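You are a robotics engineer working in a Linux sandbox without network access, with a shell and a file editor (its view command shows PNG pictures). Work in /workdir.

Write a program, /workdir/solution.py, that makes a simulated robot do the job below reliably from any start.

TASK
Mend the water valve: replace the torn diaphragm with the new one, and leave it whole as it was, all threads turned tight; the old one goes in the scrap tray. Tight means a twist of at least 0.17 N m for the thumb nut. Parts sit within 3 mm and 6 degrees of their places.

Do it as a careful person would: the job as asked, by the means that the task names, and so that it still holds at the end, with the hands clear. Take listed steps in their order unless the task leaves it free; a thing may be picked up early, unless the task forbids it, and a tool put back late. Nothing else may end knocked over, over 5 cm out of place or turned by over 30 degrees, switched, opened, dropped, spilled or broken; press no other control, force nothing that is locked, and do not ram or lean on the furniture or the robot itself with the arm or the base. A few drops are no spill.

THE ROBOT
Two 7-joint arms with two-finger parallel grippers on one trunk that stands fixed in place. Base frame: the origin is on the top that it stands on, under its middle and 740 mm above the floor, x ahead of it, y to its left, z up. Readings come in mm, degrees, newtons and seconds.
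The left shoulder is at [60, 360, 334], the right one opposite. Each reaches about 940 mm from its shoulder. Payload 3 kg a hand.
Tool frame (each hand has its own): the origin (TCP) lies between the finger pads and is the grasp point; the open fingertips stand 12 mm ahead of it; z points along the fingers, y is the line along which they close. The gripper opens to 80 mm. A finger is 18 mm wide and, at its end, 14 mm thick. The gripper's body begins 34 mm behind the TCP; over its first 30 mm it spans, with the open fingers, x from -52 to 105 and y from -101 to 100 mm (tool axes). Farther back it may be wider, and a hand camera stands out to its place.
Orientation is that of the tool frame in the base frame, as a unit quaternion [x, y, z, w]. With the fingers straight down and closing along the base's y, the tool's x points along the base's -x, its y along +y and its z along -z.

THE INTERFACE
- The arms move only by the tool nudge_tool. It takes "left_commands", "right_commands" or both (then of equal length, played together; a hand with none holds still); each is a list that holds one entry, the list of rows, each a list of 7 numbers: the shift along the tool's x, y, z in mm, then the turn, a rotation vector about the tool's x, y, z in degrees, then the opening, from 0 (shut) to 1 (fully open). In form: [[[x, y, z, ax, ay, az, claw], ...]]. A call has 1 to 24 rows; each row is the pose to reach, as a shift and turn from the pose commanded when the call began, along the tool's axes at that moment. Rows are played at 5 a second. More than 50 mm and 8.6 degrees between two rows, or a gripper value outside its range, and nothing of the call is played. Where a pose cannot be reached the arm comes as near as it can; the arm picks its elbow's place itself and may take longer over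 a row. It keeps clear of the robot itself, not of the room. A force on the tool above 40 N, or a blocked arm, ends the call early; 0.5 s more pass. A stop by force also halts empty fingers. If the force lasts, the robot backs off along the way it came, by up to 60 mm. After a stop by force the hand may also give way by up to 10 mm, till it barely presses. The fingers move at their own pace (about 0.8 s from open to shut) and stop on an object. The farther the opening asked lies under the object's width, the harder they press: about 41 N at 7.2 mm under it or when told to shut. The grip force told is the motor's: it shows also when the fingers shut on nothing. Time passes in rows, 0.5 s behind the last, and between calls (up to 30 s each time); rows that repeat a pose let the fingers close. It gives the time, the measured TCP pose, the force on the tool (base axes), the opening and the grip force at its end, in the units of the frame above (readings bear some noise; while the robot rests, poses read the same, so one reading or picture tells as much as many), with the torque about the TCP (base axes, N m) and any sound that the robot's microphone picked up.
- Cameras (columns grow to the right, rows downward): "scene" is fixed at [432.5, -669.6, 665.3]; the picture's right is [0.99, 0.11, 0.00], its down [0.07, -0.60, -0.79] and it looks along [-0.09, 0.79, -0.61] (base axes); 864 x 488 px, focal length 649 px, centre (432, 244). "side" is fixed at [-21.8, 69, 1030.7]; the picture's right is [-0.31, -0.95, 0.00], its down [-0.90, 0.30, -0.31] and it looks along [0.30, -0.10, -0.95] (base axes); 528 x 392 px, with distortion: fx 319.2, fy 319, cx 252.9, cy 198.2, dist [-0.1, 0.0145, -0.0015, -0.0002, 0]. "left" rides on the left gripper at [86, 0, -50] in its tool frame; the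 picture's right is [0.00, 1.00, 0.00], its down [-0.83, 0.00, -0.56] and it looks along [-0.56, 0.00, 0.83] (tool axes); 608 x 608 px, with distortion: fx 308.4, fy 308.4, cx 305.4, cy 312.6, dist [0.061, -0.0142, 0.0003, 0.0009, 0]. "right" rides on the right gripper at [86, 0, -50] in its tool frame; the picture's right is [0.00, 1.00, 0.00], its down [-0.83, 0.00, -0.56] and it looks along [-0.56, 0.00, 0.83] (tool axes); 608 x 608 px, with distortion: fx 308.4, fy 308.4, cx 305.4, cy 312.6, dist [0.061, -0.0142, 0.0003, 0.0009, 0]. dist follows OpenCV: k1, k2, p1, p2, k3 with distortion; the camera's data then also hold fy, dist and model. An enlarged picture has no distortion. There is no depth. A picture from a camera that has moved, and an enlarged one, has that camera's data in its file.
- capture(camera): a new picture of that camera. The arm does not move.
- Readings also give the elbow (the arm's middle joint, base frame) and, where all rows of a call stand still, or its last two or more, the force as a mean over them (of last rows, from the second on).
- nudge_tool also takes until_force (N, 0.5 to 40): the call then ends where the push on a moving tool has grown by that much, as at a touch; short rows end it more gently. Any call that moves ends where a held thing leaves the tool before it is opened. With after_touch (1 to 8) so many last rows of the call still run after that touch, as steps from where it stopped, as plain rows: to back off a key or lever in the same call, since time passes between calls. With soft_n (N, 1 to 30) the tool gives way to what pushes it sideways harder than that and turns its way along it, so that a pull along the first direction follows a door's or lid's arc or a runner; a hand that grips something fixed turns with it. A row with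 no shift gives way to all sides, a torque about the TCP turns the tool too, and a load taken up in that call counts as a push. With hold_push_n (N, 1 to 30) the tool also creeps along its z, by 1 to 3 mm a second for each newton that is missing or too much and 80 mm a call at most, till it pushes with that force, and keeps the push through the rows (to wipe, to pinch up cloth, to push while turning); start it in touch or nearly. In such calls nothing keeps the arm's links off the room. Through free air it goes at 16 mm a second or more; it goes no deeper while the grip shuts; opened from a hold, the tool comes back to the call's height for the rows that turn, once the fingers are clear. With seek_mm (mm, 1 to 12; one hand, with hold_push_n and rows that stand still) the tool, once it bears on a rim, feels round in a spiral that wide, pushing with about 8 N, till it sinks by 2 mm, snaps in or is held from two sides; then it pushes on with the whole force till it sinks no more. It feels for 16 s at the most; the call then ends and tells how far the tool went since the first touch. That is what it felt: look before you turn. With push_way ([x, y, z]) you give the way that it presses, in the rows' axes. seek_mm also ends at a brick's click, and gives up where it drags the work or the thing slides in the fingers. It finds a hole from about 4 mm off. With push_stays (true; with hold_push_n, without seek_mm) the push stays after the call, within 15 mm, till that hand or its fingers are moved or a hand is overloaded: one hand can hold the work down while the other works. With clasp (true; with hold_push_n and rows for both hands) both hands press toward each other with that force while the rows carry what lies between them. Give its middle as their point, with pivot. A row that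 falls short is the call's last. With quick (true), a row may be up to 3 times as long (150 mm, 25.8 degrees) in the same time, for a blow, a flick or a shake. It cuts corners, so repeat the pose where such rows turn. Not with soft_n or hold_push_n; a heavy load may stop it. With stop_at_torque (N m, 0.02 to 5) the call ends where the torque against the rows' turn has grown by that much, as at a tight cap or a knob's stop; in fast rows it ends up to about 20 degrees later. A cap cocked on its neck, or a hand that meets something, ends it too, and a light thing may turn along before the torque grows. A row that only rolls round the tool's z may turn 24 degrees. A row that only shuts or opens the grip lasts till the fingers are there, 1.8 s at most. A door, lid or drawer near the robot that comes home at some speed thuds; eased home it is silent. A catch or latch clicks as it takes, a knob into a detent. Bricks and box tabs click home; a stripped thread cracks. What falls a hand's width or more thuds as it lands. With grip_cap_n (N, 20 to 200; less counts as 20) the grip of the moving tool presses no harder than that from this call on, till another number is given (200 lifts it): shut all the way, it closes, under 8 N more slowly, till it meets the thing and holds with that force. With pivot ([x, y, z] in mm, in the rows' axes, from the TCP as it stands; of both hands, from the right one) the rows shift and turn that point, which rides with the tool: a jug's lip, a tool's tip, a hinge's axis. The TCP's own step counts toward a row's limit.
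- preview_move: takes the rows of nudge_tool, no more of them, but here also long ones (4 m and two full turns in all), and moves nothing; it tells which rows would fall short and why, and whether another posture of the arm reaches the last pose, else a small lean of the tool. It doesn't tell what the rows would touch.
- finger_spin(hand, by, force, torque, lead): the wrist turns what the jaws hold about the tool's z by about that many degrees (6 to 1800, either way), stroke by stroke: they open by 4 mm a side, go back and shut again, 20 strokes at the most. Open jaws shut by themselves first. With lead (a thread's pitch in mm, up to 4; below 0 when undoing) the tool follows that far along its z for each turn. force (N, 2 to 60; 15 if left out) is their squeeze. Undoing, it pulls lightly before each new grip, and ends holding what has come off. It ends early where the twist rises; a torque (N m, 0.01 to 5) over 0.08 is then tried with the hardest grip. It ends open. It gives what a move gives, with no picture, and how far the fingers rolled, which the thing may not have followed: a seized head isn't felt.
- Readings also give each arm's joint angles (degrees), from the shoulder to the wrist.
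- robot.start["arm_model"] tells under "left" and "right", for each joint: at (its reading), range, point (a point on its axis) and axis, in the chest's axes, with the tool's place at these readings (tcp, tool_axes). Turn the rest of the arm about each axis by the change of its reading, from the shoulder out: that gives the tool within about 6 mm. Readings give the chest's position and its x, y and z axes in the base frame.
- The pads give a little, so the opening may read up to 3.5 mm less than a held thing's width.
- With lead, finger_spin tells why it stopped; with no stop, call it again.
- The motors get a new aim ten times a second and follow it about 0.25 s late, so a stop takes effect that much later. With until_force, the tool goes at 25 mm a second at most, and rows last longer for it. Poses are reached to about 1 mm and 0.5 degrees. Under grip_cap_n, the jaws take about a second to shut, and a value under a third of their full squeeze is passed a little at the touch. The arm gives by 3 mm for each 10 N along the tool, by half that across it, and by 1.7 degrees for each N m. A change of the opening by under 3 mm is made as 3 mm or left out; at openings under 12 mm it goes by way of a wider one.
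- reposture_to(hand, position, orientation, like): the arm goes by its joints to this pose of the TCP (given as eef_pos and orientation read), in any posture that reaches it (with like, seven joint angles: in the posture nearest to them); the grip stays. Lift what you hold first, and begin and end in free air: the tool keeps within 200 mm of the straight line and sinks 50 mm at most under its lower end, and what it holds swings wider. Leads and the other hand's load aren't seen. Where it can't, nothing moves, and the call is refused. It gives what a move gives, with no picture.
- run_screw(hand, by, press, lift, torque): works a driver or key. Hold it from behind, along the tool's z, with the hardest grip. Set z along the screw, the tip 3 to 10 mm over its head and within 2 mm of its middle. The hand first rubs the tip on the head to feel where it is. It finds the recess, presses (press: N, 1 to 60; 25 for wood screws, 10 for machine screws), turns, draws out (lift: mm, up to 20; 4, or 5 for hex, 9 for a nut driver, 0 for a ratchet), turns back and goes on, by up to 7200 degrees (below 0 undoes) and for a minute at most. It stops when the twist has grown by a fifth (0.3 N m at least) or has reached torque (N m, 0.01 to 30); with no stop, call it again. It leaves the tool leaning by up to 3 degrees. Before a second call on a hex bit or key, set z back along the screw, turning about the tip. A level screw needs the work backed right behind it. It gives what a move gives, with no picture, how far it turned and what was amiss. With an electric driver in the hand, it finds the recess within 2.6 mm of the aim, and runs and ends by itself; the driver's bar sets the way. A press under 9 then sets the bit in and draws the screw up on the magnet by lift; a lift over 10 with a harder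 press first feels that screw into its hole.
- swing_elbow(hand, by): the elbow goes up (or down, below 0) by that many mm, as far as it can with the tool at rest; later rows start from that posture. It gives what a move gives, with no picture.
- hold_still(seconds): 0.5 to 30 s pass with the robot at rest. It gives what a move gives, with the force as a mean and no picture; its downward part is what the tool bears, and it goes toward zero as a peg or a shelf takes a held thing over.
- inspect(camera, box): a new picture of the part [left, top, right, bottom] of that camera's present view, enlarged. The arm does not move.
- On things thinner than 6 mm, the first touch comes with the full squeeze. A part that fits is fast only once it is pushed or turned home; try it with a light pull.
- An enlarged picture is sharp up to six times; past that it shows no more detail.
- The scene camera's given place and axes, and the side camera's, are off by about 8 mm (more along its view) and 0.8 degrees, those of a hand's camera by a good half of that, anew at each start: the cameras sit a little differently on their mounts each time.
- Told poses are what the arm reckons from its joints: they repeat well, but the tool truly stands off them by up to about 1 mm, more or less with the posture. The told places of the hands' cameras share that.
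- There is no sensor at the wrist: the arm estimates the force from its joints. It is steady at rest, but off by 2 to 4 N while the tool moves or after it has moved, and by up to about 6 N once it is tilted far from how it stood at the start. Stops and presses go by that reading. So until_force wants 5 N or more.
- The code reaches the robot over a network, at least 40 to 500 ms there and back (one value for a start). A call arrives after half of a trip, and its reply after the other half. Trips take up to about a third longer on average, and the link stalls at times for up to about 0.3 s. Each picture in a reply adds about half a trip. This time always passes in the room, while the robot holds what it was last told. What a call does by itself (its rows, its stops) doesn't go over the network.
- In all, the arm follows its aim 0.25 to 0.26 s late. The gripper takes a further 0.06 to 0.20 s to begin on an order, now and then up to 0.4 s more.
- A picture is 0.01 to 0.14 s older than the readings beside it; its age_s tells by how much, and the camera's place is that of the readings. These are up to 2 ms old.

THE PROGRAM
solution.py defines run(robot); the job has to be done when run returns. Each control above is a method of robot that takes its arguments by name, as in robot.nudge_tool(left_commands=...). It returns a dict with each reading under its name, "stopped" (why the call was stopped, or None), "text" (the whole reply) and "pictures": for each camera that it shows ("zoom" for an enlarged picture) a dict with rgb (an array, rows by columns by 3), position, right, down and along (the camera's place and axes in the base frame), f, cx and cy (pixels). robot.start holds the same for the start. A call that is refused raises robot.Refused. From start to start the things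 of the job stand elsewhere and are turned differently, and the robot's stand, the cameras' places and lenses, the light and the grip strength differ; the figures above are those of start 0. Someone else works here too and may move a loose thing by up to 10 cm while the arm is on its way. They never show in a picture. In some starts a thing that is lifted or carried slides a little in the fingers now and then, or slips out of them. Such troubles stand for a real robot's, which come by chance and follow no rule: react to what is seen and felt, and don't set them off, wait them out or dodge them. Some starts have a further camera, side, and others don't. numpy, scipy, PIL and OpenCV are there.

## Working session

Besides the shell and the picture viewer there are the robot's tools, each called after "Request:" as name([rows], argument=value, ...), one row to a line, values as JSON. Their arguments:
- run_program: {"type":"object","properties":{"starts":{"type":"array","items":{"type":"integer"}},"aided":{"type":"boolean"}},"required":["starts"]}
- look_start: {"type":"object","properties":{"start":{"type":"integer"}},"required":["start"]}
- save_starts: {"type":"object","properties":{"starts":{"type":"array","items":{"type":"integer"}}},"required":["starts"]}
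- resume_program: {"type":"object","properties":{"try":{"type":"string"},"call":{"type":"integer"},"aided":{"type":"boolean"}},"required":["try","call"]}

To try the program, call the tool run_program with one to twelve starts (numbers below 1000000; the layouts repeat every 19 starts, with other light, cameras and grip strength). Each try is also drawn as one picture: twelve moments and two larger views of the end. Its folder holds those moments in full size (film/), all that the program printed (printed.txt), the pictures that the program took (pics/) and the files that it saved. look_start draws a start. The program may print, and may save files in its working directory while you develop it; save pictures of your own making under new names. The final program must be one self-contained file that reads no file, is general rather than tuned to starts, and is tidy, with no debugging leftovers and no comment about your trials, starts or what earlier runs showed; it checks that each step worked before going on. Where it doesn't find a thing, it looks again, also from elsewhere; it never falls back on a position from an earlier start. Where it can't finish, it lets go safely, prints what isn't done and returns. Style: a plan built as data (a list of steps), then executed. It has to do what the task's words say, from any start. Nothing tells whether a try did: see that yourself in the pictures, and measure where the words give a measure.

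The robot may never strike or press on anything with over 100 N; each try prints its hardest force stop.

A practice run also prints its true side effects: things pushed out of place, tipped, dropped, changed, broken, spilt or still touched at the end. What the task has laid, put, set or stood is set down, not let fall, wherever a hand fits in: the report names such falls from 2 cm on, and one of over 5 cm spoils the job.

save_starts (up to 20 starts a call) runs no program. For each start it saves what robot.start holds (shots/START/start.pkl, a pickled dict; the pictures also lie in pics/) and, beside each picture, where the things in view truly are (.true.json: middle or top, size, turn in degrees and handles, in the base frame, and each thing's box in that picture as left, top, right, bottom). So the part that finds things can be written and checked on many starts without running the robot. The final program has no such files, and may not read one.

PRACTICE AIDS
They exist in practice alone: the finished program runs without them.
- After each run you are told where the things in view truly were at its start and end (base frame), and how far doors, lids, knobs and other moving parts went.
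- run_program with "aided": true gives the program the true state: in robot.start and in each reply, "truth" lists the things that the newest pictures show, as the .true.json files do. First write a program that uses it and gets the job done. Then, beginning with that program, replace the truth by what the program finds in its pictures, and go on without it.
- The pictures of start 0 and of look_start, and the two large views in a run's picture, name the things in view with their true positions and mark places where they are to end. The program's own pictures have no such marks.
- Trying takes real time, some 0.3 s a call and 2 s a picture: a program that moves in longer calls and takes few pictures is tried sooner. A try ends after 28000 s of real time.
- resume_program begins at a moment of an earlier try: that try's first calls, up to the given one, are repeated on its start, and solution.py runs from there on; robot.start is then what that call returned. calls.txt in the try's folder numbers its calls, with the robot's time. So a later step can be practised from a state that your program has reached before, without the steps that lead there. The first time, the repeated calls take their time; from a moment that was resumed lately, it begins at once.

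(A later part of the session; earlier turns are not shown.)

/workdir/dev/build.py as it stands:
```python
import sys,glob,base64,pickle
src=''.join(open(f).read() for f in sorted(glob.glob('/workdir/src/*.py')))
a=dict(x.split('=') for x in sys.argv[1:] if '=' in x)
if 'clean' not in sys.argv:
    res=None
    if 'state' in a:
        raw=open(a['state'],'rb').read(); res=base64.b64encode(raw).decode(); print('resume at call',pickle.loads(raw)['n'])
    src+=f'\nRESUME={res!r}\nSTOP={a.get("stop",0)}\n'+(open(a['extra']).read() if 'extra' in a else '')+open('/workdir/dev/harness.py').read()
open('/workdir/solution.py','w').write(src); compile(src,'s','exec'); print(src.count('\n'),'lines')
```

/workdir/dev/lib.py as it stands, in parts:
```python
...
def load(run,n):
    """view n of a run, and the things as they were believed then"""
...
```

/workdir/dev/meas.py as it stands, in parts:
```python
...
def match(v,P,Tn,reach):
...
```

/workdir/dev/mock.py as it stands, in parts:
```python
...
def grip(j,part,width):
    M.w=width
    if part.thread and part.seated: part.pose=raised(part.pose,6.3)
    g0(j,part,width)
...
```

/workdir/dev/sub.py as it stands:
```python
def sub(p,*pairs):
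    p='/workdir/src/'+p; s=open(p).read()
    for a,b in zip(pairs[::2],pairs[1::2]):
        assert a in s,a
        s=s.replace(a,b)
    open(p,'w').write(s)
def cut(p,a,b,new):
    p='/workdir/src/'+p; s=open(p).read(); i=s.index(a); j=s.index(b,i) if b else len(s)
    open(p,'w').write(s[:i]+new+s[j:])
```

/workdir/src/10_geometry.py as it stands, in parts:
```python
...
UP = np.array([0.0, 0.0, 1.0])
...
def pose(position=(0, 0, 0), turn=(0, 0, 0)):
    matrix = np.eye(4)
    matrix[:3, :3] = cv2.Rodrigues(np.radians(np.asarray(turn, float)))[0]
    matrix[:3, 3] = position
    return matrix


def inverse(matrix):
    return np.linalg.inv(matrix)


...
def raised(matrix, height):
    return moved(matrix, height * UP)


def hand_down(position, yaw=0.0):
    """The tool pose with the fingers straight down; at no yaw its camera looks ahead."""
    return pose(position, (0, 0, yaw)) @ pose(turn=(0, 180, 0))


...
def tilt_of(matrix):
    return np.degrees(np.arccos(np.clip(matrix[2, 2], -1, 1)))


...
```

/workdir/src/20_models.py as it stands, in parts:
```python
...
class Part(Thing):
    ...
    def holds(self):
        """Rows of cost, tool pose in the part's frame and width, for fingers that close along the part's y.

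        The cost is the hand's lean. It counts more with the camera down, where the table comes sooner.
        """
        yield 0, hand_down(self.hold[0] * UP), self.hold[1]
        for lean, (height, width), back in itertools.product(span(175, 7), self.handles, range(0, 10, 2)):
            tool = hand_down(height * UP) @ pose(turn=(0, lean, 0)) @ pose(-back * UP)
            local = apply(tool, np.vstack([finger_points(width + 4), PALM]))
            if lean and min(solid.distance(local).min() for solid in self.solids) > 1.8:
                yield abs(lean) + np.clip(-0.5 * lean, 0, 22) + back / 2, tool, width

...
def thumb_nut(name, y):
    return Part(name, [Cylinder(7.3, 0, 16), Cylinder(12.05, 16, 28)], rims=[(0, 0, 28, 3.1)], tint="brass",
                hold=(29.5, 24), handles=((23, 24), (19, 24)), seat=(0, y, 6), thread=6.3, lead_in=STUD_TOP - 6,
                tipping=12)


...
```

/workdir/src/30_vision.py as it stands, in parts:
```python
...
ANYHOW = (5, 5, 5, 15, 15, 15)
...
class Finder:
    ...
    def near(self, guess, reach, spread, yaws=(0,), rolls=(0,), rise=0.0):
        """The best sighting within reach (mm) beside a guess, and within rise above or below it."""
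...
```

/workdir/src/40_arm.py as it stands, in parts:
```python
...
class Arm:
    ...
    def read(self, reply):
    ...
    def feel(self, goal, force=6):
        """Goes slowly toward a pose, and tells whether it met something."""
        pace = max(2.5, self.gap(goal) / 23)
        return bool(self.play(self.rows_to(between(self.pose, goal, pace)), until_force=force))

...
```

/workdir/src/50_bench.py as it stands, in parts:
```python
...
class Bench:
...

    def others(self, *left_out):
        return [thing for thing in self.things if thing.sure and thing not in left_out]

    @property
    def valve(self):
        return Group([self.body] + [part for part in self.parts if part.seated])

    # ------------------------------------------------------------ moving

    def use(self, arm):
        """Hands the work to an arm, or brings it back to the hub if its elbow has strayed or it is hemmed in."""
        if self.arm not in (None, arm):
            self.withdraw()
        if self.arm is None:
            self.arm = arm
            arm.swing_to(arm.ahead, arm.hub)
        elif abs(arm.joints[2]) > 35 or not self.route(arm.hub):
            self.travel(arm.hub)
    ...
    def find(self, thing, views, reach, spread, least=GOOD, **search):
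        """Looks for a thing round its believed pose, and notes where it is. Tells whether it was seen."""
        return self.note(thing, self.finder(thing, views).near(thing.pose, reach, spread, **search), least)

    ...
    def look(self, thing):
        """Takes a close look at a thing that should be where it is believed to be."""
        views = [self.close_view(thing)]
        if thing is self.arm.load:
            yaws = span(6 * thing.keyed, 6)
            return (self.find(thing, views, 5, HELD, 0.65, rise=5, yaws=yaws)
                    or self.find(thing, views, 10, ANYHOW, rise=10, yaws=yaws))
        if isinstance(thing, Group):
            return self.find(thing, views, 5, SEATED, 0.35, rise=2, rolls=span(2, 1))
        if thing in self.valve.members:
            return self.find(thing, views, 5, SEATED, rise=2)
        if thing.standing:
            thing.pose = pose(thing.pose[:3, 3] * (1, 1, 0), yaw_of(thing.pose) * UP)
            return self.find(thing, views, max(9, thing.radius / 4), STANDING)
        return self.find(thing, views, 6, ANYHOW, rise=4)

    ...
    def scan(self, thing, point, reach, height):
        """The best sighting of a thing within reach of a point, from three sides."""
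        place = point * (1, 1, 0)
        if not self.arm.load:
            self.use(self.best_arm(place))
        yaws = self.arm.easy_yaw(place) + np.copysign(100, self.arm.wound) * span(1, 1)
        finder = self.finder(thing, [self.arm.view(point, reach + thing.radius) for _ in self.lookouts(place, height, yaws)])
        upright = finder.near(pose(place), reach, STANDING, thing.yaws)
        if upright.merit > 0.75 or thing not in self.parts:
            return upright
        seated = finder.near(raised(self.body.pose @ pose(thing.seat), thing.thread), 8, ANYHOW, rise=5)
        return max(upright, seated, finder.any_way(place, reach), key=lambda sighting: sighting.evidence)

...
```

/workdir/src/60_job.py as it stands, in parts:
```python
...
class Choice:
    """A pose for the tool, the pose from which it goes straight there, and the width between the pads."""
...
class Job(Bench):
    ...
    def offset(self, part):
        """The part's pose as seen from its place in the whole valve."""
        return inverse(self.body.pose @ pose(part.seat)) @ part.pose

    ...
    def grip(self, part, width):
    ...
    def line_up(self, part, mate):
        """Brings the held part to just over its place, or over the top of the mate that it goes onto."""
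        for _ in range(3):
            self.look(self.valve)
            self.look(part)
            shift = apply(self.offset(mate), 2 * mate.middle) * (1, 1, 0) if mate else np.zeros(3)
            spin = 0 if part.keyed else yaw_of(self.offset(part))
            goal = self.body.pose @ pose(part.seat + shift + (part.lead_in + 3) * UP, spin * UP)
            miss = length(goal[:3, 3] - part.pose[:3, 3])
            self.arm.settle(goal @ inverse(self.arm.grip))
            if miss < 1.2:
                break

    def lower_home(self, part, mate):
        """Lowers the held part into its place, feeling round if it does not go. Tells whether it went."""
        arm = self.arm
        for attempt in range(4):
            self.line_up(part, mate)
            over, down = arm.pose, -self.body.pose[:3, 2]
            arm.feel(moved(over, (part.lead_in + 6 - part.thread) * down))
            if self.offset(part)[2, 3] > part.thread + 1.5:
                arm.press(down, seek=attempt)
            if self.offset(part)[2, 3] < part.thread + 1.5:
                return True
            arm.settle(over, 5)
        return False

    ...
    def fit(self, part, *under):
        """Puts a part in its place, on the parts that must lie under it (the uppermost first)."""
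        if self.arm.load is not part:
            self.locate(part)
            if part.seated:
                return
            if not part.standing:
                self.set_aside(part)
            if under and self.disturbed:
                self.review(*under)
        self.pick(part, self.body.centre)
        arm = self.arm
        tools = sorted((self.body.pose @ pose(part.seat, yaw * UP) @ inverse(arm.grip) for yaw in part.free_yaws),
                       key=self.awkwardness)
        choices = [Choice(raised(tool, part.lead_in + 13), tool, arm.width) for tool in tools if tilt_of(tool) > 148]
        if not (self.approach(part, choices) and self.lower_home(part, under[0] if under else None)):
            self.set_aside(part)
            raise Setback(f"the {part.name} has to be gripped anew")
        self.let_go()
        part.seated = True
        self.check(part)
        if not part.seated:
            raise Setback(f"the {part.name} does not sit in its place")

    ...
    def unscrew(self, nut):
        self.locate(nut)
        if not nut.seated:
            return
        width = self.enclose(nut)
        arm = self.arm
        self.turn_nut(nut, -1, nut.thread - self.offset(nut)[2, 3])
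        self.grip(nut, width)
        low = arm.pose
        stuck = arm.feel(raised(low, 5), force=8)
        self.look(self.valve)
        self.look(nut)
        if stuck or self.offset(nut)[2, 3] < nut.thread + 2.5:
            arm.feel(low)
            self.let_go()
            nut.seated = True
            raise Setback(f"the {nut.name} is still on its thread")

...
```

```bash
cd /workdir && a=$(grep 'STEP 14' runs/019_start116/printed.txt | sed -E 's/.*call ([0-9]+).*/\1/'); b=$(grep 'STEP 15' runs/019_start116/printed.txt | sed -E 's/.*call ([0-9]+).*/\1/'); dev/lb 019_start116 $((a+8)) $b 190 | sed -E 's/ n[0-9]+ \[[^]]*\]//; s/ q \[[^]]*\]?//' | cut -c1-150
```

```text
 #285 r -> [400.1 48.7 35.4] yaw -179.4 lean 0.2 w 21.4 F [-0.6 1.0 0.9]
 #286 r {'until_force': 15} -> [399.8 48.6 74.9] yaw -179.5 lean 0.2 w 21.4 F [-1.2 2.2 0.2]
 #288 r -> [280.1 52.6 124.8] yaw -179.4 lean 1.4 w 21.4 F [-1.1 0.8 0.9]
 see#289 valve body*: [279.87 51.25 46.56] [-1. 0.14 0.51] moved [-0.29 -0.14 -0.11] sup 0.86 view 0.59
 see#290 cover: [280.6 51.61 89.69] [-1.42 0.13 0.71] moved [ 0.49 -0.19 0.07] sup 0.88 view 0.92
 #291 r -> [279.4 53.1 114.6] yaw -179.4 lean 0.9 w 21.4 F [-0.5 0.5 0.2]
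 #292 r -> [280.7 53.1 114.5] yaw -179.9 lean 0.9 w 21.4 F [0.4 -0.2 0.1]
 #293 r -> [279.5 53.8 115.1] yaw -179.5 lean 0.9 w 21.4 F [0.5 0.5 -1.2]
 #294 r -> [279.4 53.1 114.2] yaw -179.4 lean 0.9 w 21.4 F [-0.3 1.0 0.0]
 see#295 valve body*: [280.18 51.17 46.65] [-0.96 0.2 0.51] moved [ 0.31 -0.08 0.09] sup 0.81 view 0.53
 see#296 cover: [279.66 52.42 79.32] [-0.86 0.37 0.56] moved [-0.1 0.04 0.24] sup 0.90 view 0.92
 #297 r -> [280.7 53.0 115.1] yaw -179.7 lean 1.2 w 21.4 F [-0.6 -0.3 -0.3]
 #298 r -> [280.2 53.2 114.6] yaw -179.7 lean 1.2 w 21.4 F [0.1 -0.2 0.0]
 #299 r {'until_force': 6} -> [279.2 53.4 101.1] yaw -179.7 lean 1.2 w 21.4 F [-0.4 -1.2 0.9] row 7  the force on the tool changed
 #300 r {'hold_push_n': 8 'soft_n': 2} -> [279.5 52.8 83.8] yaw -179.7 lean 1.2 w 21.4 F [-0.4 -0.4 0.5]
 #301 r -> [279.6 53.6 114.8] yaw -179.7 lean 1.2 w 21.4 F [-1.3 -0.2 0.4]
 #302 r -> [280.8 52.7 114.2] yaw -179.7 lean 1.2 w 21.4 F [0.3 0.2 1.4]
 #303 r -> [279.4 53.7 115.1] yaw -179.7 lean 1.2 w 21.4 F [0.2 0.2 0.6]
 #304 r -> [280.9 52.7 114.4] yaw -179.7 lean 1.2 w 21.4 F [0.2 0.7 0.8]
 see#305 valve body*: [279.98 51.19 46.64] [-0.86 0.21 0.5 ] moved [-0.2 0.01 -0. ] sup 0.81 view 0.50
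 see#306 cover: [281.09 51.99 79.5 ] [-1.08 -0.01 0.47] moved [-0.27 0.1 -0.02] sup 0.89 view 0.93
 #307 r -> [280.9 52.8 114.5] yaw -179.7 lean 1.2 w 21.4 F [0.3 0.7 0.9]
 #308 r -> [279.3 53.7 114.7] yaw -179.5 lean 0.8 w 21.4 F [0.3 0.5 -0.4]
 #309 r -> [280.7 52.9 113.9] yaw -179.5 lean 0.8 w 21.4 F [0 -0.2 -1.1]
 #310 r -> [280.5 52.7 114.6] yaw -179.5 lean 0.8 w 21.4 F [0.2 0.3 -0.8]
 #311 r {'until_force': 6} -> [280.6 52.7 100.7] yaw -179.5 lean 0.8 w 21.4 F [-0.1 -0.9 0.2] row 8  the force on the tool changed
 #312 r {'hold_push_n': 8 'seek_mm': 2} -> [279.8 47.7 81.3] yaw -179.7 lean 0.4 w 21.4 F [1.1 0.9 -0.1] row 10  it sank and bears again or
 #313 r -> [279.7 47.7 81.3] yaw -179.7 lean 0.4 w 32.5 F [0.6 0.3 0.4]
 #314 r -> [279.6 47.2 121.3] yaw -179.7 lean 0.4 w 32.5 F [0.2 -0.7 1.1]
 see#315 valve body*: [280.26 51.38 46.92] [0.03 0.44 0.29] moved [0.28 0.19 0.28] sup 0.61 view 1.00
 see#316 cover: [280.38 47.92 46.69] [1.04 0.1 0.24] moved [ 0.05 -0.03 0.06] sup 0.85 view 0.95
fit cover: the cover does not sit in its place
 #319 r -> [280.9 46.9 121.9] yaw -179.7 lean 1.1 w 32.5 F [-0.3 0 1.2]
 see#320 cover: [280.13 47.91 46.58] [1.04 0.13 0.22] moved [-0.25 -0.01 -0.11] sup 0.84 view 0.95
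 #321 r -> [280.8 47.0 121.9] yaw -179.7 lean 1.1 w 32.5 F [-0.2 -0.2 1.0]
 #322 r -> [279.9 46.2 111.2] yaw -179.7 lean 1.2 w 32.5 F [0.5 0.7 1.7]
 #323 r {'until_force': 10} -> [280.2 47.6 81.7] yaw 179.8 lean 1.2 w 32.5 F [0.8 -0.2 -0.6]
 #324 r -> [280.3 47.6 81.7] yaw -179.7 lean 1.1 w 32.5 F [0.9 -0.7 0.1]
 #325 r -> [280.4 46.3 81.7] yaw -179.7 lean 1.1 w 32.5 F [0.5 0.5 1.1]
 #326 r -> [280.2 47.6 81.8] yaw -179.7 lean 0.5 w 32.5 F [-0.5 1.0 1.3]
 #327 r -> [280.3 47.5 81.9] yaw -179.7 lean 1.4 w 32.5 F [1.4 0.4 0.9]
 #328 r -> [280.2 47.5 81.8] yaw -179.7 lean 1.4 w 21.4 F [1.6 0.4 1.0]
 #329 r {'until_force': 15} -> [279.8 47.5 121.2] yaw -179.7 lean 1.3 w 21.4 F [-0.7 -0.1 1.0]
 see#330 cover: [279.62 48.14 86.38] [1.1 0.11 0.25] moved [-0.1 0.3 0.4] sup 0.92 view 0.93
 #332 r -> [400.3 47.1 85.2] yaw -180.0 lean 0.3 w 21.4 F [0 0 -0.2]
 #333 r {'until_force': 6} -> [400.3 48.6 35.0] yaw -179.5 lean 0.4 w 21.4 F [-0.5 1.5 0.4] row 23  the force on the tool c
 #334 r -> [400.3 48.6 34.9] yaw -179.5 lean 0.3 w 32.5 F [-0.2 1.5 0.2]
 #335 r -> [400.1 47.6 74.9] yaw -179.5 lean 0.3 w 32.5 F [-0.2 0.3 -0.8]
 see#336 cover: [400.26 48.55 0.19] [0.04 0.04 0.54] moved [ 0. -0.13 0.19] sup 0.89 view 1.00
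 #339 r -> [280.6 52.0 127.8] yaw 106.8 lean 0.3 w 32.5 F [0.2 0.3 1.0]
 see#340 valve body*: [280.27 48.99 46.17] [ 1.68 -0.1 0.28] moved [ 0.01 -2.39 -0.76] sup 0.67 view 1.00
 see#341 push plate: [280.49 48.81 46.11] [1.28 0.08 0.47] moved [ 0.29 -1.12 0.54] sup 0.85 view 1.00
 #344 r -> [400.9 48.7 75.0] yaw 15.5 lean 0.4 w 32.5 F [0.2 0.7 0.8]
 see#345 cover: [400.36 48.72 0.04] [ 0.04 -0. 0.49] moved [0.1 0.17 0.04] sup 0.89 view 1.00
 #346 r -> [400.8 48.8 75.0] yaw 15.6 lean 0.4 w 32.5 F [0.2 0.8 0.5]
 #347 r -> [399.8 48.0 65.5] yaw 15.6 lean 0.3 w 32.5 F [-0.3 0 1.9]
 #348 r {'until_force': 10} -> [400.8 48.8 34.7] yaw 15.5 lean 0.4 w 32.5 F [-0.1 0.6 0.6]
 #349 r -> [400.4 49.1 34.9] yaw 15.6 lean 0.4 w 32.5 F [-0.7 -0.5 0.9]
 #350 r -> [400.8 49.0 34.8] yaw 15.1 lean 0.3 w 32.5 F [0 -1.2 1.3]
 #351 r -> [399.7 47.8 35.8] yaw 15.5 lean 0.4 w 32.5 F [0.2 0.2 0.1]
 #352 r -> [400.5 48.6 34.0] yaw 15.6 lean 0.2 w 32.5 F [0.6 -0.5 1.3]
 #353 r -> [400.6 48.8 34.3] yaw 15.6 lean 0.1 w 20.7 F [0 0.9 2.6]
 #354 r {'until_force': 15} -> [400.4 48.5 74.8] yaw 15.6 lean 0.1 w 20.7 F [0.5 1.4 0.1]
 #356 r -> [280.5 48.7 123.3] yaw 15.3 lean 1.4 w 20.7 F [-0.3 0 0.8]
 see#357 valve body*: [280.56 48.93 46.46] [ 1.03 -0.16 0.28] moved [ 0.29 -0.06 0.29] sup 0.71 view 0.54
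 see#358 cover: [280.45 49.46 89.1 ] [ 1.36 0.13 -0.01] moved [0.3 0.02 0.05] sup 0.89 view 0.90
 #359 r -> [281.2 47.7 113.7] yaw 15.9 lean 1.4 w 20.7 F [-0.5 -0.3 1.1]
 #360 r -> [281.1 47.5 113.2] yaw 15.5 lean 1.0 w 20.7 F [-0.5 -0.6 -0.8]
 #361 r -> [280.9 48.5 114.2] yaw 15.5 lean 1.0 w 20.7 F [-0.8 0.7 -0.7]
 #362 r -> [280.6 47.9 113.7] yaw 15.5 lean 1.0 w 20.7 F [-0.7 0 0.4]
 see#363 valve body*: [280.39 48.94 46.66] [ 1.07 -0.08 0.3 ] moved [-0.17 0.01 0.2 ] sup 0.71 view 0.49
 see#364 cover: [280.3 48.39 79.32] [ 1.04 -0.12 0.15] moved [-0.42 -0.02 -0.17] sup 0.89 view 0.90
 #365 r -> [280.5 47.9 113.6] yaw 15.5 lean 1.0 w 20.7 F [-1.0 -0.1 0.5]
 #366 r -> [281.6 48.2 114.1] yaw 16.0 lean 1.1 w 20.7 F [0.2 0.4 -1.6]
 #367 r -> [281.5 48.1 113.7] yaw 15.5 lean 1.0 w 20.6 F [0.2 0.1 -0.8]
 #368 r -> [281.5 48.1 114.5] yaw 15.5 lean 1.0 w 20.6 F [1.0 0.5 -1.1]
 #369 r {'until_force': 6} -> [280.8 48.8 80.6] yaw 16.0 lean 1.1 w 20.6 F [-0.9 -0.7 0.2] row 15  the force on the tool change
 #370 r -> [280.8 48.8 80.6] yaw 16.0 lean 1.1 w 31.6 F [-0.6 -0.8 0.0]
 #371 r -> [280.5 47.1 120.4] yaw 16.1 lean 1.1 w 31.6 F [-1.5 0.3 0.3]
 see#372 valve body*: [280.28 48.94 46.98] [ 1.05 -0.01 -0.39] moved [-0.11 -0. 0.33] sup 0.72 view 1.00
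 see#373 cover: [280.43 49.31 46.59] [ 1.13 0.07 -0.13] moved [ 0.11 -0.03 0.04] sup 0.89 view 0.93
== STEP 15 fit first nut call 373 t 750.4 wall 1558
```

View /workdir/runs/019_start123/film.png

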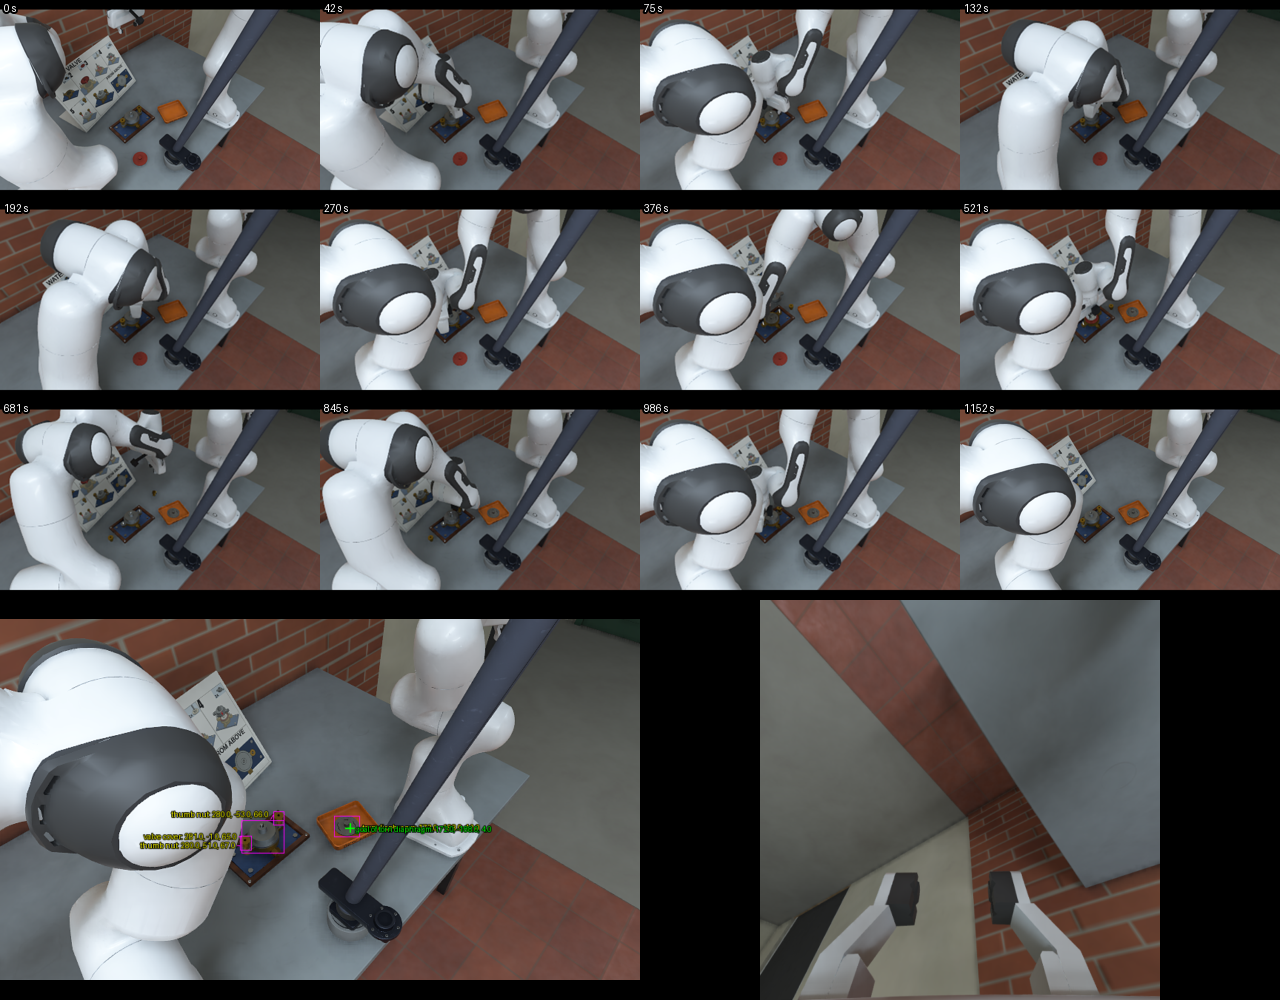

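```bash
cd /workdir && cat runs/0{15,18,19}_start*/printed.txt | grep -E '^[a-z].*(slipped out)' | sort | uniq -c | sort -rn; cat > dev/slide.py <<'E'
import re,sys,glob,pickle
import numpy as np
for r in sys.argv[1:]:
  for d in sorted(glob.glob(f'/workdir/runs/{r}_start*')):
    try: E={e['n']:e for e in pickle.load(open(d+'/views.pkl','rb'))}
    except Exception as e: print(d,e); continue
    out=[]
    for l in open(d+'/printed.txt'):
        m=re.match(r'\s+see#(\d+) ([a-z ]+): .*moved \[([^]]*)\] sup (\S+)',l)
        if m and int(m[1]) in E and E[int(m[1])]['load']==m[2]:
            v=np.array(m[3].split(),float)
            if np.linalg.norm(v)>1.8: out.append(f'#{m[1]} {m[2][:6]} {v.round(1).tolist()} {m[4]}')
        if 'slipped out' in l: out.append('OUT:'+l.split(':')[0])
    if out: print(d.split('/')[-1],' | '.join(out))
E
python dev/slide.py 015 018 019 | cut -c1-600
```

```text
      5 fit second nut: the second nut slipped out of the fingers
      3 fit first nut: the first nut slipped out of the fingers
      1 set aside first nut: the first nut slipped out of the fingers
      1 fit cover: the cover slipped out of the fingers
015_start19 #87 first  [-0.1, 2.5, 1.2] 0.84 | #137 second [-0.2, 0.8, -3.2] 0.89 | #241 new di [4.1, 0.4, 1.7] 0.51 | #241 new di [6.7, -0.3, 2.6] 0.56 | #262 new di [-6.8, -2.3, -2.9] 0.49 | #277 new di [-3.6, -0.1, 0.0] 0.51 | #283 new di [-11.3, -4.2, -4.6] 0.48 | #294 new di [-6.5, -0.2, -2.9] 0.46 | #302 new di [1.6, 0.2, 1.1] 0.27 | #302 new di [-6.8, 4.1, -0.0] 0.24 | #389 new di [6.2, 0.7, 1.4] 0.61 | #389 new di [4.3, 0.6, 0.8] 0.66 | #401 new di [-4.2, -0.8, -0.1] 0.42 | #482 new di [1.4, -0.1, 2.0] 0.77 | #558 cover [-0.3, -0.2, -2.2] 0.90
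015_start20 #129 second [0.6, 1.0, -3.3] 0.91 | #235 new di [1.9, 0.7, 1.3] 0.73
015_start22 #132 second [-0.5, 1.2, -1.3] 0.86 | #247 new di [1.7, 0.2, 1.2] 0.78
015_start26 OUT:set aside first nut | #256 new di [1.8, 0.1, 1.4] 0.80
015_start27 #187 torn d [1.7, -0.0, 1.7] 0.73 | #214 new di [2.6, -0.1, 1.5] 0.78
015_start29 #283 new di [2.4, 1.0, 1.0] 0.56 | #283 new di [5.4, 0.2, 2.6] 0.66 | #289 new di [-3.8, -1.5, -1.8] 0.56 | #304 new di [-4.4, -0.2, -2.0] 0.56
015_start30 #128 second [-0.8, 2.4, -2.4] 0.83
015_start32 OUT:fit second nut
015_start36 #223 new di [-5.0, 3.7, 2.3] 0.67 | #236 new di [1.4, -0.7, -1.2] 0.51 | OUT:fit cover
015_start37 #135 second [-0.1, 1.2, -1.9] 0.88 | #202 torn d [1.8, 0.1, 2.0] 0.75
018_start24 #90 first  [1.2, 2.1, -1.1] 0.88 | #135 second [-0.1, 1.2, -1.5] 0.90
018_start26 #140 second [-1.0, 0.7, -1.6] 0.88
018_start32 OUT:fit second nut
018_start39 #130 second [-0.7, 1.5, -2.0] 0.90
018_start56 #385 first  [1.6, 2.0, -0.8] 0.58
018_start6 OUT:fit first nut
019_start115 OUT:fit first nut | OUT:fit second nut | #492 second [-0.4, -1.8, -6.7] 0.53 | #492 second [-0.8, 0.2, -8.4] 0.65 | OUT:fit second nut | OUT:fit second nut
019_start117 #134 second [0.2, 0.8, -2.4] 0.89
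019_start120 #136 second [-0.5, 0.1, -2.0] 0.89
019_start123 OUT:fit first nut | #367 first  [-4.0, -1.2, 3.9] 0.44 | #367 first  [3.6, 4.2, -7.2] 0.47
019_start124 #141 second [0.1, 2.3, -2.2] 0.83
019_start125 #135 second [-0.1, 1.8, -2.0] 0.86
019_start131 #139 second [-0.4, 1.6, -1.7] 0.90
```

```bash
cd /workdir && dev/lb 019_start123 344 400 200 | sed -E 's/ n[0-9]+ \[[^]]*\]//; s/ q \[[^]]*\]?//' | cut -c1-140; grep 'scrap tray' runs/019_start123/printed.txt | cut -c1-140
```

```text
 #344 l {'until_force': 15} -> [279.8 -131.4 69.4] yaw -149.5 lean 0.4 w 0.0 F [1.6 0.6 -0.6] row 17  the held thing left the tool;
fit first nut: the first nut slipped out of the fingers
 #345 l -> [279.7 -131.4 69.3] yaw -149.5 lean 0.4 w 0.0 F [1.7 0.7 -0.4]
 #346 l -> [279.7 -131.4 69.3] yaw -149.5 lean 0.4 w 11.1 F [1.7 0.6 -0.3]
 #347 l -> [280 -131.4 109.6] yaw -149.5 lean 0.4 w 11.1 F [1.1 0.7 -1.4]
 #350 l -> [279.9 -131.3 199.9] yaw 149.0 lean 0.2 w 11.1 F [1.8 1.9 -0.5]
 #353 l -> [279.0 -131.3 199.7] yaw -110.9 lean 0.3 w 11.1 F [-1.0 1.0 0.7]
 #356 l -> [279.8 -130.6 200.5] yaw -10.9 lean 0.2 w 11.1 F [-1.1 1.7 -0.1]
 see#357 first nut: [ 252.43 -137.13 -0. ] [-0. 0. 0.] moved [-27.21 -5.93 -0. ] sup 0.24 view 0.99
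 see#357 first nut: [271.48 -49.72 63.57] [2.39 4.65 0.35] moved [-8.69 2.94 5.39] sup 0.08 view 1.00
SCAN first nut|[351 354 357]|[280 -131.0 20.0]|130| -> [ 258. -137. 10.] tilt 75
 #360 l -> [262.8 -134.5 55.6] yaw 30.1 lean 10.0 w 11.1 F [0.4 2.4 0.1]
 see#361 first nut: [ 266.65 -147.26 7.57] [ 35.63 -86.04 -112.92] moved [-0.2 -0.08 0.72] sup 0.91 view 0.82
 #362 l -> [262.7 -134.5 55.7] yaw 30.0 lean 10.0 w 38.1 F [0.5 2.4 0.2]
 #363 l -> [260.4 -134.7 46.8] yaw 30.0 lean 10.0 w 38.1 F [0.8 3.8 -0.3]
 #364 l {'until_force': 10} -> [255.9 -137.3 16.9] yaw 30.0 lean 10.0 w 38.1 F [0.2 0.4 -0.2]
 #365 l -> [256.0 -137.4 16.9] yaw 30.0 lean 10.0 w 27.8 F [0.5 0.5 -0.1]
 #366 l {'until_force': 15} -> [255.4 -137.4 57.0] yaw 30.0 lean 10.0 w 27.8 F [0.7 -0.1 -0.6]
 see#367 first nut: [ 262.02 -148.43 51.62] [ 32.05 -98.55 -111.94] moved [-4.04 -1.17 3.94] sup 0.44 view 0.79
 see#367 first nut: [ 269.61 -143.08 40.45] [ 30.03 -98.5 -113.45] moved [ 3.55 4.18 -7.23] sup 0.47 view 0.66
 #369 l -> [333.5 -204.9 66.4] yaw -125.9 lean 5.2 w 27.8 F [-1.2 -0.7 -1.4]
 #370 l -> [340.6 -210.3 68.2] yaw -140.4 lean 5.7 w 27.8 F [-1.0 0.7 0.5]
 #371 l {'until_force': 6} -> [340.6 -210.6 16.8] yaw -139.8 lean 6.3 w 27.8 F [-1.3 2.0 0.3] row 23  the force on the tool changed
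 #372 l -> [340.6 -210.6 16.7] yaw -139.8 lean 6.3 w 38.9 F [-1.0 1.6 -0.2]
 #373 l -> [337.2 -208.4 56.6] yaw -139.7 lean 6.0 w 38.9 F [-0.6 -0.3 0.4]
 see#374 first nut: [ 328.24 -208.98 4.26] [63.63 39.5 36.64] moved [ 0.24 -4.59 -2.52] sup 0.42 view 1.00
 #377 l -> [339.1 -210.8 200.4] yaw 151.2 lean 0.4 w 38.9 F [0.7 0.8 -1.2]
 #380 l -> [338.5 -212.3 199.6] yaw -109.0 lean 0.3 w 38.9 F [0.6 1.8 0.1]
 #383 l -> [339.5 -211.7 199.7] yaw -9.1 lean 0.2 w 38.9 F [0.5 0.9 -0.5]
 see#384 first nut: [ 339.11 -219.57 -0.02] [ 0. -0. 0.] moved [ 0.05 -7.86 -0.02] sup 0.19 view 1.00
 see#384 first nut: [281.16 -55.19 53.11] [ 0.45 -3.91 0.27] moved [ 0.99 -2.53 -5.06] sup 0.10 view 0.30
SCAN first nut|[378 381 384]|[339.0 -212.0 20.0]|130| -> [ 339. -215. 12.] tilt 90
fit first nut: the first nut does not stand upright yet
 #387 l -> [363.2 -236.4 115.8] yaw -137.9 lean 16.0 w 38.9 F [-0.5 2.0 -0.2]
 #388 l -> [359.1 -237.4 52.3] yaw 130.3 lean 27.0 w 38.9 F [-1.3 2.1 -0.3]
 see#389 first nut: [ 329.98 -203.66 11.52] [86.51 31.87 31.52] moved [-0.39 0.24 -0.16] sup 0.73 view 1.00
 #390 l -> [359.3 -237.4 52.4] yaw 130.4 lean 26.9 w 34.8 F [-1.2 2.0 -0.4]
 #391 l -> [355.6 -233.3 43.0] yaw 130.4 lean 26.9 w 34.8 F [-1.4 2.7 1.2]
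 #392 l {'until_force': 10} -> [346.0 -223.7 16.7] yaw 130.2 lean 27.0 w 34.8 F [-1.1 -0.1 1.0]
 #393 l -> [346.4 -223.3 16.8] yaw 130.5 lean 27.0 w 34.8 F [-1.1 1.2 1.5]
 #394 l -> [347.3 -223.1 16.8] yaw 130.1 lean 27.0 w 34.8 F [-1.0 1.4 0.1]
 #395 l -> [346.5 -223.3 16.8] yaw 130.4 lean 27.0 w 34.8 F [-0.1 1.3 0.5]
 #396 l -> [346.2 -223.5 16.7] yaw 130.4 lean 27.0 w 22.4 F [-0.3 1.4 0.3]
 #397 l {'until_force': 15} -> [346.8 -223.5 56.4] yaw 130.4 lean 26.9 w 22.4 F [-0.9 1.3 -1.8]
 see#398 first nut: [ 330.38 -203.38 50.86] [85.64 30.79 30.91] moved [-0.17 0.31 -0.33] sup 0.71 view 0.91
 #399 preview (row 19: the arm is stretched; short by 33.0 mm and 0.0 degrees; another posture of the arm reaches the last pose)
 #400 preview (row 20: the arm is stretched; short by 34.0 mm and 0.0 degrees; another posture of the arm reaches the last pose)
  see#51 scrap tray: [ 181.13 -189.22    0.03] [-0.01  0.   68.24] moved [ -98.87 -189.22    0.03] sup 0.97 view 0.90 merit 0.97 (16.6s)
  see#214 scrap tray: [ 181.62 -189.07   -0.02] [-0.   -0.   68.39] moved [ 0.49  0.15 -0.02] sup 0.98 view 0.72 merit 0.98 (0.4s)
  see#620 scrap tray: [ 172.69 -188.96   -0.  ] [-0.   -0.   72.92] moved [-8.93  0.11 -0.  ] sup 0.98 view 0.99 merit 0.98 (0.4s)
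```

```bash
cd /workdir && cat > dev/merits.py <<'E'
import re,sys,glob,pickle,collections
import numpy as np
S=collections.defaultdict(list)
for r in sys.argv[1:]:
  for d in sorted(glob.glob(f'/workdir/runs/{r}_start*')):
    E={e['n']:e for e in pickle.load(open(d+'/views.pkl','rb'))}
    txt=open(d+'/printed.txt').read()
    scans={int(x) for l in re.findall(r'SCAN [^|]*\|\[([^]]*)\]',txt) for x in l.split(',')}
    for m in re.finditer(r'see#(\d+) ([a-z *]+): .*moved \[([^]]*)\] sup (\S+) view (\S+) merit (\S+)',txt):
        n=int(m[1])
        if n in scans or n not in E: continue
        e=E[n]; k=m[2]+(' held' if e['load']==m[2] else ' seated' if m[2] in e['things'] and e['things'][m[2]][2] else '')
        S[k].append((float(m[6]),d.split('start')[1],n))
for k,v in sorted(S.items()):
    v.sort(); print(f'{k:24s} n{len(v):4d} med {v[len(v)//2][0]:.2f}',v[:5])
E
python dev/merits.py 018 019
```

```text
cover                    n  56 med 0.87 [(0.08, '119', 282), (0.09, '125', 285), (0.1, '2', 286), (0.1, '24', 281), (0.11, '127', 282)]
cover held               n  83 med 0.90 [(0.83, '127', 335), (0.84, '127', 341), (0.85, '127', 327), (0.86, '123', 321), (0.86, '127', 323)]
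cover seated             n  49 med 0.86 [(0.82, '131', 152), (0.82, '2', 332), (0.83, '127', 348), (0.83, '26', 153), (0.84, '140', 307)]
first nut                n  63 med 0.83 [(0.0, '115', 308), (0.03, '56', 323), (0.16, '56', 354), (0.42, '123', 374), (0.63, '56', 376)]
first nut held           n 103 med 0.86 [(0.44, '123', 367), (0.47, '123', 367), (0.57, '56', 385), (0.58, '56', 385), (0.71, '119', 341)]
first nut seated         n 144 med 0.86 [(0.69, '125', 422), (0.76, '119', 407), (0.78, '39', 382), (0.79, '114', 431), (0.79, '125', 522)]
leaflet                  n  24 med 0.99 [(0.8, '116', 50), (0.93, '124', 51), (0.97, '120', 51), (0.97, '23', 50), (0.97, '6', 51)]
new diaphragm            n  50 med 0.93 [(0.71, '117', 50), (0.77, '2', 51), (0.78, '125', 51), (0.79, '123', 51), (0.8, '10', 51)]
new diaphragm held       n  49 med 0.86 [(0.79, '131', 239), (0.79, '2', 233), (0.82, '116', 231), (0.82, '123', 243), (0.82, '2', 239)]
new diaphragm seated     n  31 med 0.90 [(0.84, '19', 270), (0.85, '123', 258), (0.86, '23', 260), (0.87, '125', 249), (0.87, '127', 243)]
push plate               n  54 med 0.88 [(0.04, '6', 253), (0.07, '124', 258), (0.08, '23', 245), (0.11, '6', 295), (0.81, '117', 183)]
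push plate held          n  72 med 0.88 [(0.78, '24', 263), (0.78, '24', 269), (0.79, '17', 272), (0.8, '17', 184), (0.8, '24', 174)]
push plate seated        n  54 med 0.84 [(0.72, '32', 269), (0.75, '131', 283), (0.76, '127', 273), (0.76, '6', 365), (0.77, '117', 270)]
scrap tray               n  72 med 0.98 [(0.74, '127', 51), (0.75, '32', 51), (0.83, '39', 204), (0.83, '39', 496), (0.94, '37', 50)]
second nut               n  56 med 0.81 [(0.29, '115', 563), (0.36, '115', 627), (0.64, '124', 416), (0.68, '124', 148), (0.68, '26', 148)]
second nut held          n 102 med 0.86 [(0.53, '115', 492), (0.63, '115', 590), (0.64, '115', 590), (0.65, '115', 492), (0.76, '119', 431)]
second nut seated        n  96 med 0.85 [(0.78, '124', 108), (0.78, '124', 443), (0.79, '119', 446), (0.8, '119', 98), (0.8, '119', 439)]
torn diaphragm           n  48 med 0.81 [(0.77, '127', 211), (0.77, '17', 214), (0.77, '6', 213), (0.78, '24', 206), (0.78, '32', 208)]
torn diaphragm held      n  24 med 0.85 [(0.77, '120', 201), (0.8, '19', 194), (0.8, '2', 206), (0.81, '32', 200), (0.83, '10', 212)]
torn diaphragm seated    n  24 med 0.88 [(0.8, '10', 201), (0.82, '140', 191), (0.83, '39', 190), (0.85, '114', 193), (0.86, '17', 195)]
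valve body*              n 960 med 0.80 [(0.5, '26', 408), (0.52, '19', 10), (0.54, '39', 23), (0.58, '117', 388), (0.58, '117', 422)]
```

```bash
cd /workdir && cat > dev/e.py <<'E'
exec(open('/workdir/dev/sub.py').read())
sub('20_models.py','hold=(29.5, 24)','hold=(23.6, 24)',
'''        The cost is the hand's lean. It counts more with the camera down, where the table comes sooner.
        """
        yield 0, hand_down(self.hold[0] * UP), self.hold[1]
''','''        The cost is the hand's lean. It counts more with the camera down, where the table comes sooner.
        A nut on its thread is held higher, so that the fingers clear the cover when it is all the way down.
        """
        yield 0, hand_down((self.hold[0] + self.seated * self.thread) * UP), self.hold[1]
''')
sub('50_bench.py','self.find(thing, views, 10, ANYHOW, rise=10, yaws=yaws)','self.find(thing, views, 10, ANYHOW, rise=16, yaws=yaws)')
sub('60_job.py',
'''        """Brings the held part to just over its place, or over the top of the mate that it goes onto."""
        for _ in range(3):
            self.look(self.valve)
            self.look(part)
''','''        """Brings the held part to just over its place, or over the mate that it goes onto, if it can be seen."""
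        for _ in range(3):
            self.look(self.valve)
            if not self.look(part):
                return False
''','''            if miss < 1.2:
                break
''','''            if miss < 1.2:
                break
        return True
''','''            self.line_up(part, mate)
''','''            if not self.line_up(part, mate):
                break
''',
'''        tools = sorted((self.body.pose @ pose(part.seat, yaw * UP) @ inverse(arm.grip) for yaw in part.free_yaws),
                       key=self.awkwardness)
        choices = [Choice(raised(tool, part.lead_in + 13), tool, arm.width) for tool in tools if tilt_of(tool) > 148]
''','''        tools = (self.landing(part) @ pose(turn=yaw * UP) @ inverse(arm.grip) for yaw in part.free_yaws)
        choices = [Choice(raised(tool, part.lead_in - part.thread + 13), tool, arm.width)
                   for tool in sorted(tools, key=self.awkwardness) if tilt_of(tool) > 148]
''',
'''        self.grip(nut, width)
        low = arm.pose
''','''        nut.pose = raised(nut.pose, nut.thread - self.offset(nut)[2, 3])
        arm.feel(raised(arm.pose, nut.pose[2, 3] + nut.hold[0] - arm.pose[2, 3]), force=10)
        self.grip(nut, width)
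        low = arm.pose
''')
sub('50_bench.py','''finder.near(raised(self.body.pose @ pose(thing.seat), thing.thread), 8''','''finder.near(self.landing(thing), 8''',
'''    # ------------------------------------------------------------ moving

    def use''','''    def landing(self, part):
        """Where a part comes to rest when it is put in: on its seat, or on the end of its thread."""
        return self.body.pose @ pose(part.seat + part.thread * UP)

    # ------------------------------------------------------------ moving

    def use''')
E
python dev/e.py; sed -i 's/    if part.thread and part.seated: part.pose=raised(part.pose,6.3)//' dev/mock.py; (python dev/mock.py 0 1 5 9 10) > /tmp/m1.txt 2>&1 & (python dev/mock.py 13 15 17 18 7) > /tmp/m2.txt 2>&1; wait; cat /tmp/m1.txt /tmp/m2.txt | sed -E 's/ (cover|push |torn |new d):[^ ]*//g' | cut -c1-330
```

```text
The valve is mended.
0 rows 2540 calls 305 cpu 15 gap 109 first:r(230,-3)y180 first:r(328,-12)y178 secon:r(230,101)y180 secon:r(280,180)y109 LEAN7 LEAN7 first:r(328,-12)y180 first:r(230,-3)y180 first:r(230,-3)y180 secon:r(280,180)y120 secon:r(230,101)y180 secon:r(230,101)y180 first:r(230,-3)y180
The valve is mended.
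1 rows 2455 calls 301 cpu 14 gap 127 first:r(280,47)y180 first:r(280,-36)y146 secon:r(280,151)y180 secon:r(328,228)y-134 LEAN7 LEAN7 first:r(280,-36)y135 first:r(280,47)y180 first:r(280,47)y180 secon:r(328,228)y-135 secon:r(280,151)y180 secon:r(280,151)y180 first:r(280,47)y180
The valve is mended.
5 rows 2710 calls 307 cpu 13 gap 37 first:r(230,-3)y180 first:r(220,180)y133 secon:r(230,101)y180 secon:r(268,240)y4 first:r(220,180)y135 first:r(230,-3)y-180 first:r(230,-3)y180 secon:r(268,240)y-0 secon:r(230,101)y180 secon:r(230,101)y180 first:r(230,-3)y180
The valve is mended.
9 rows 2840 calls 324 cpu 13 gap 96 first:l(280,-53)y180 first:l(280,-132)y-128 secon:r(280,51)y180 secon:r(280,132)y146 LEAN14 LEAN14 first:l(280,-132)y-135 first:l(280,-53)y180 first:l(280,-53)y180 secon:r(280,132)y135 secon:r(280,51)y180 secon:r(280,51)y180 first:l(280,-53)y180
The valve is mended.
10 rows 2760 calls 320 cpu 12 gap 80 first:l(280,-53)y180 first:l(280,-132)y-38 secon:r(280,51)y180 secon:r(280,132)y146 LEAN14 LEAN14 first:l(280,-132)y-135 first:l(280,-53)y180 first:l(280,-53)y180 secon:r(280,132)y135 secon:r(280,51)y180 secon:r(280,51)y180 first:l(280,-53)y180
The valve is mended.
13 rows 2755 calls 318 cpu 16 gap 99 first:l(280,-103)y180 first:l(280,-192)y-146 secon:l(280,1)y180 secon:l(280,84)y-35 LEAN14 LEAN14 first:l(280,-192)y-150 first:l(280,-103)y180 first:l(280,-103)y180 secon:r(280,84)y135 secon:r(280,1)y180 secon:r(280,1)y180 first:l(280,-103)y180
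The valve is mended.
15 rows 2579 calls 307 cpu 15 gap 112 first:l(280,-103)y180 first:l(376,-120)y-176 secon:l(280,1)y180 secon:l(280,84)y-35 first:l(376,-120)y180 first:l(280,-103)y180 first:l(280,-103)y180 secon:r(280,84)y135 secon:r(280,1)y180 secon:r(280,1)y180 first:l(280,-103)y180
   !! unreachable left [260.48 -39.73  96.88] [ 39.51 147.45  -9.85]
The valve is mended.
17 rows 2535 calls 305 cpu 14 gap 48 first:l(280,-103)y180 first:l(280,-192)y-146 secon:l(280,1)y180 secon:l(280,84)y-35 LEAN28 LEAN28 first:l(280,-192)y-150 first:l(280,-103)y180 first:l(280,-103)y180 secon:r(280,84)y135 secon:r(280,1)y-180 secon:r(280,1)y180 first:l(280,-103)y180
The valve is mended.
18 rows 2769 calls 320 cpu 12 gap 60 first:l(280,-53)y180 first:l(280,-132)y-38 secon:r(280,51)y180 secon:r(280,132)y146 first:l(280,-132)y-135 first:l(280,-53)y180 first:l(280,-53)y180 secon:r(280,132)y135 secon:r(280,51)y180 secon:r(280,51)y180 first:l(280,-53)y180
The valve is mended.
7 rows 2696 calls 316 cpu 12 gap 116 first:l(280,-103)y180 first:l(280,-192)y-146 secon:l(280,1)y180 secon:l(280,84)y-34 first:l(280,-192)y-150 first:l(280,-103)y180 first:l(280,-103)y180 secon:r(280,84)y135 secon:r(280,1)y-180 secon:r(280,1)y180 first:l(280,-103)y180
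```

```bash
cd /workdir && python dev/build.py && cp -r src dev/src_020
```

```text
1760 lines
```

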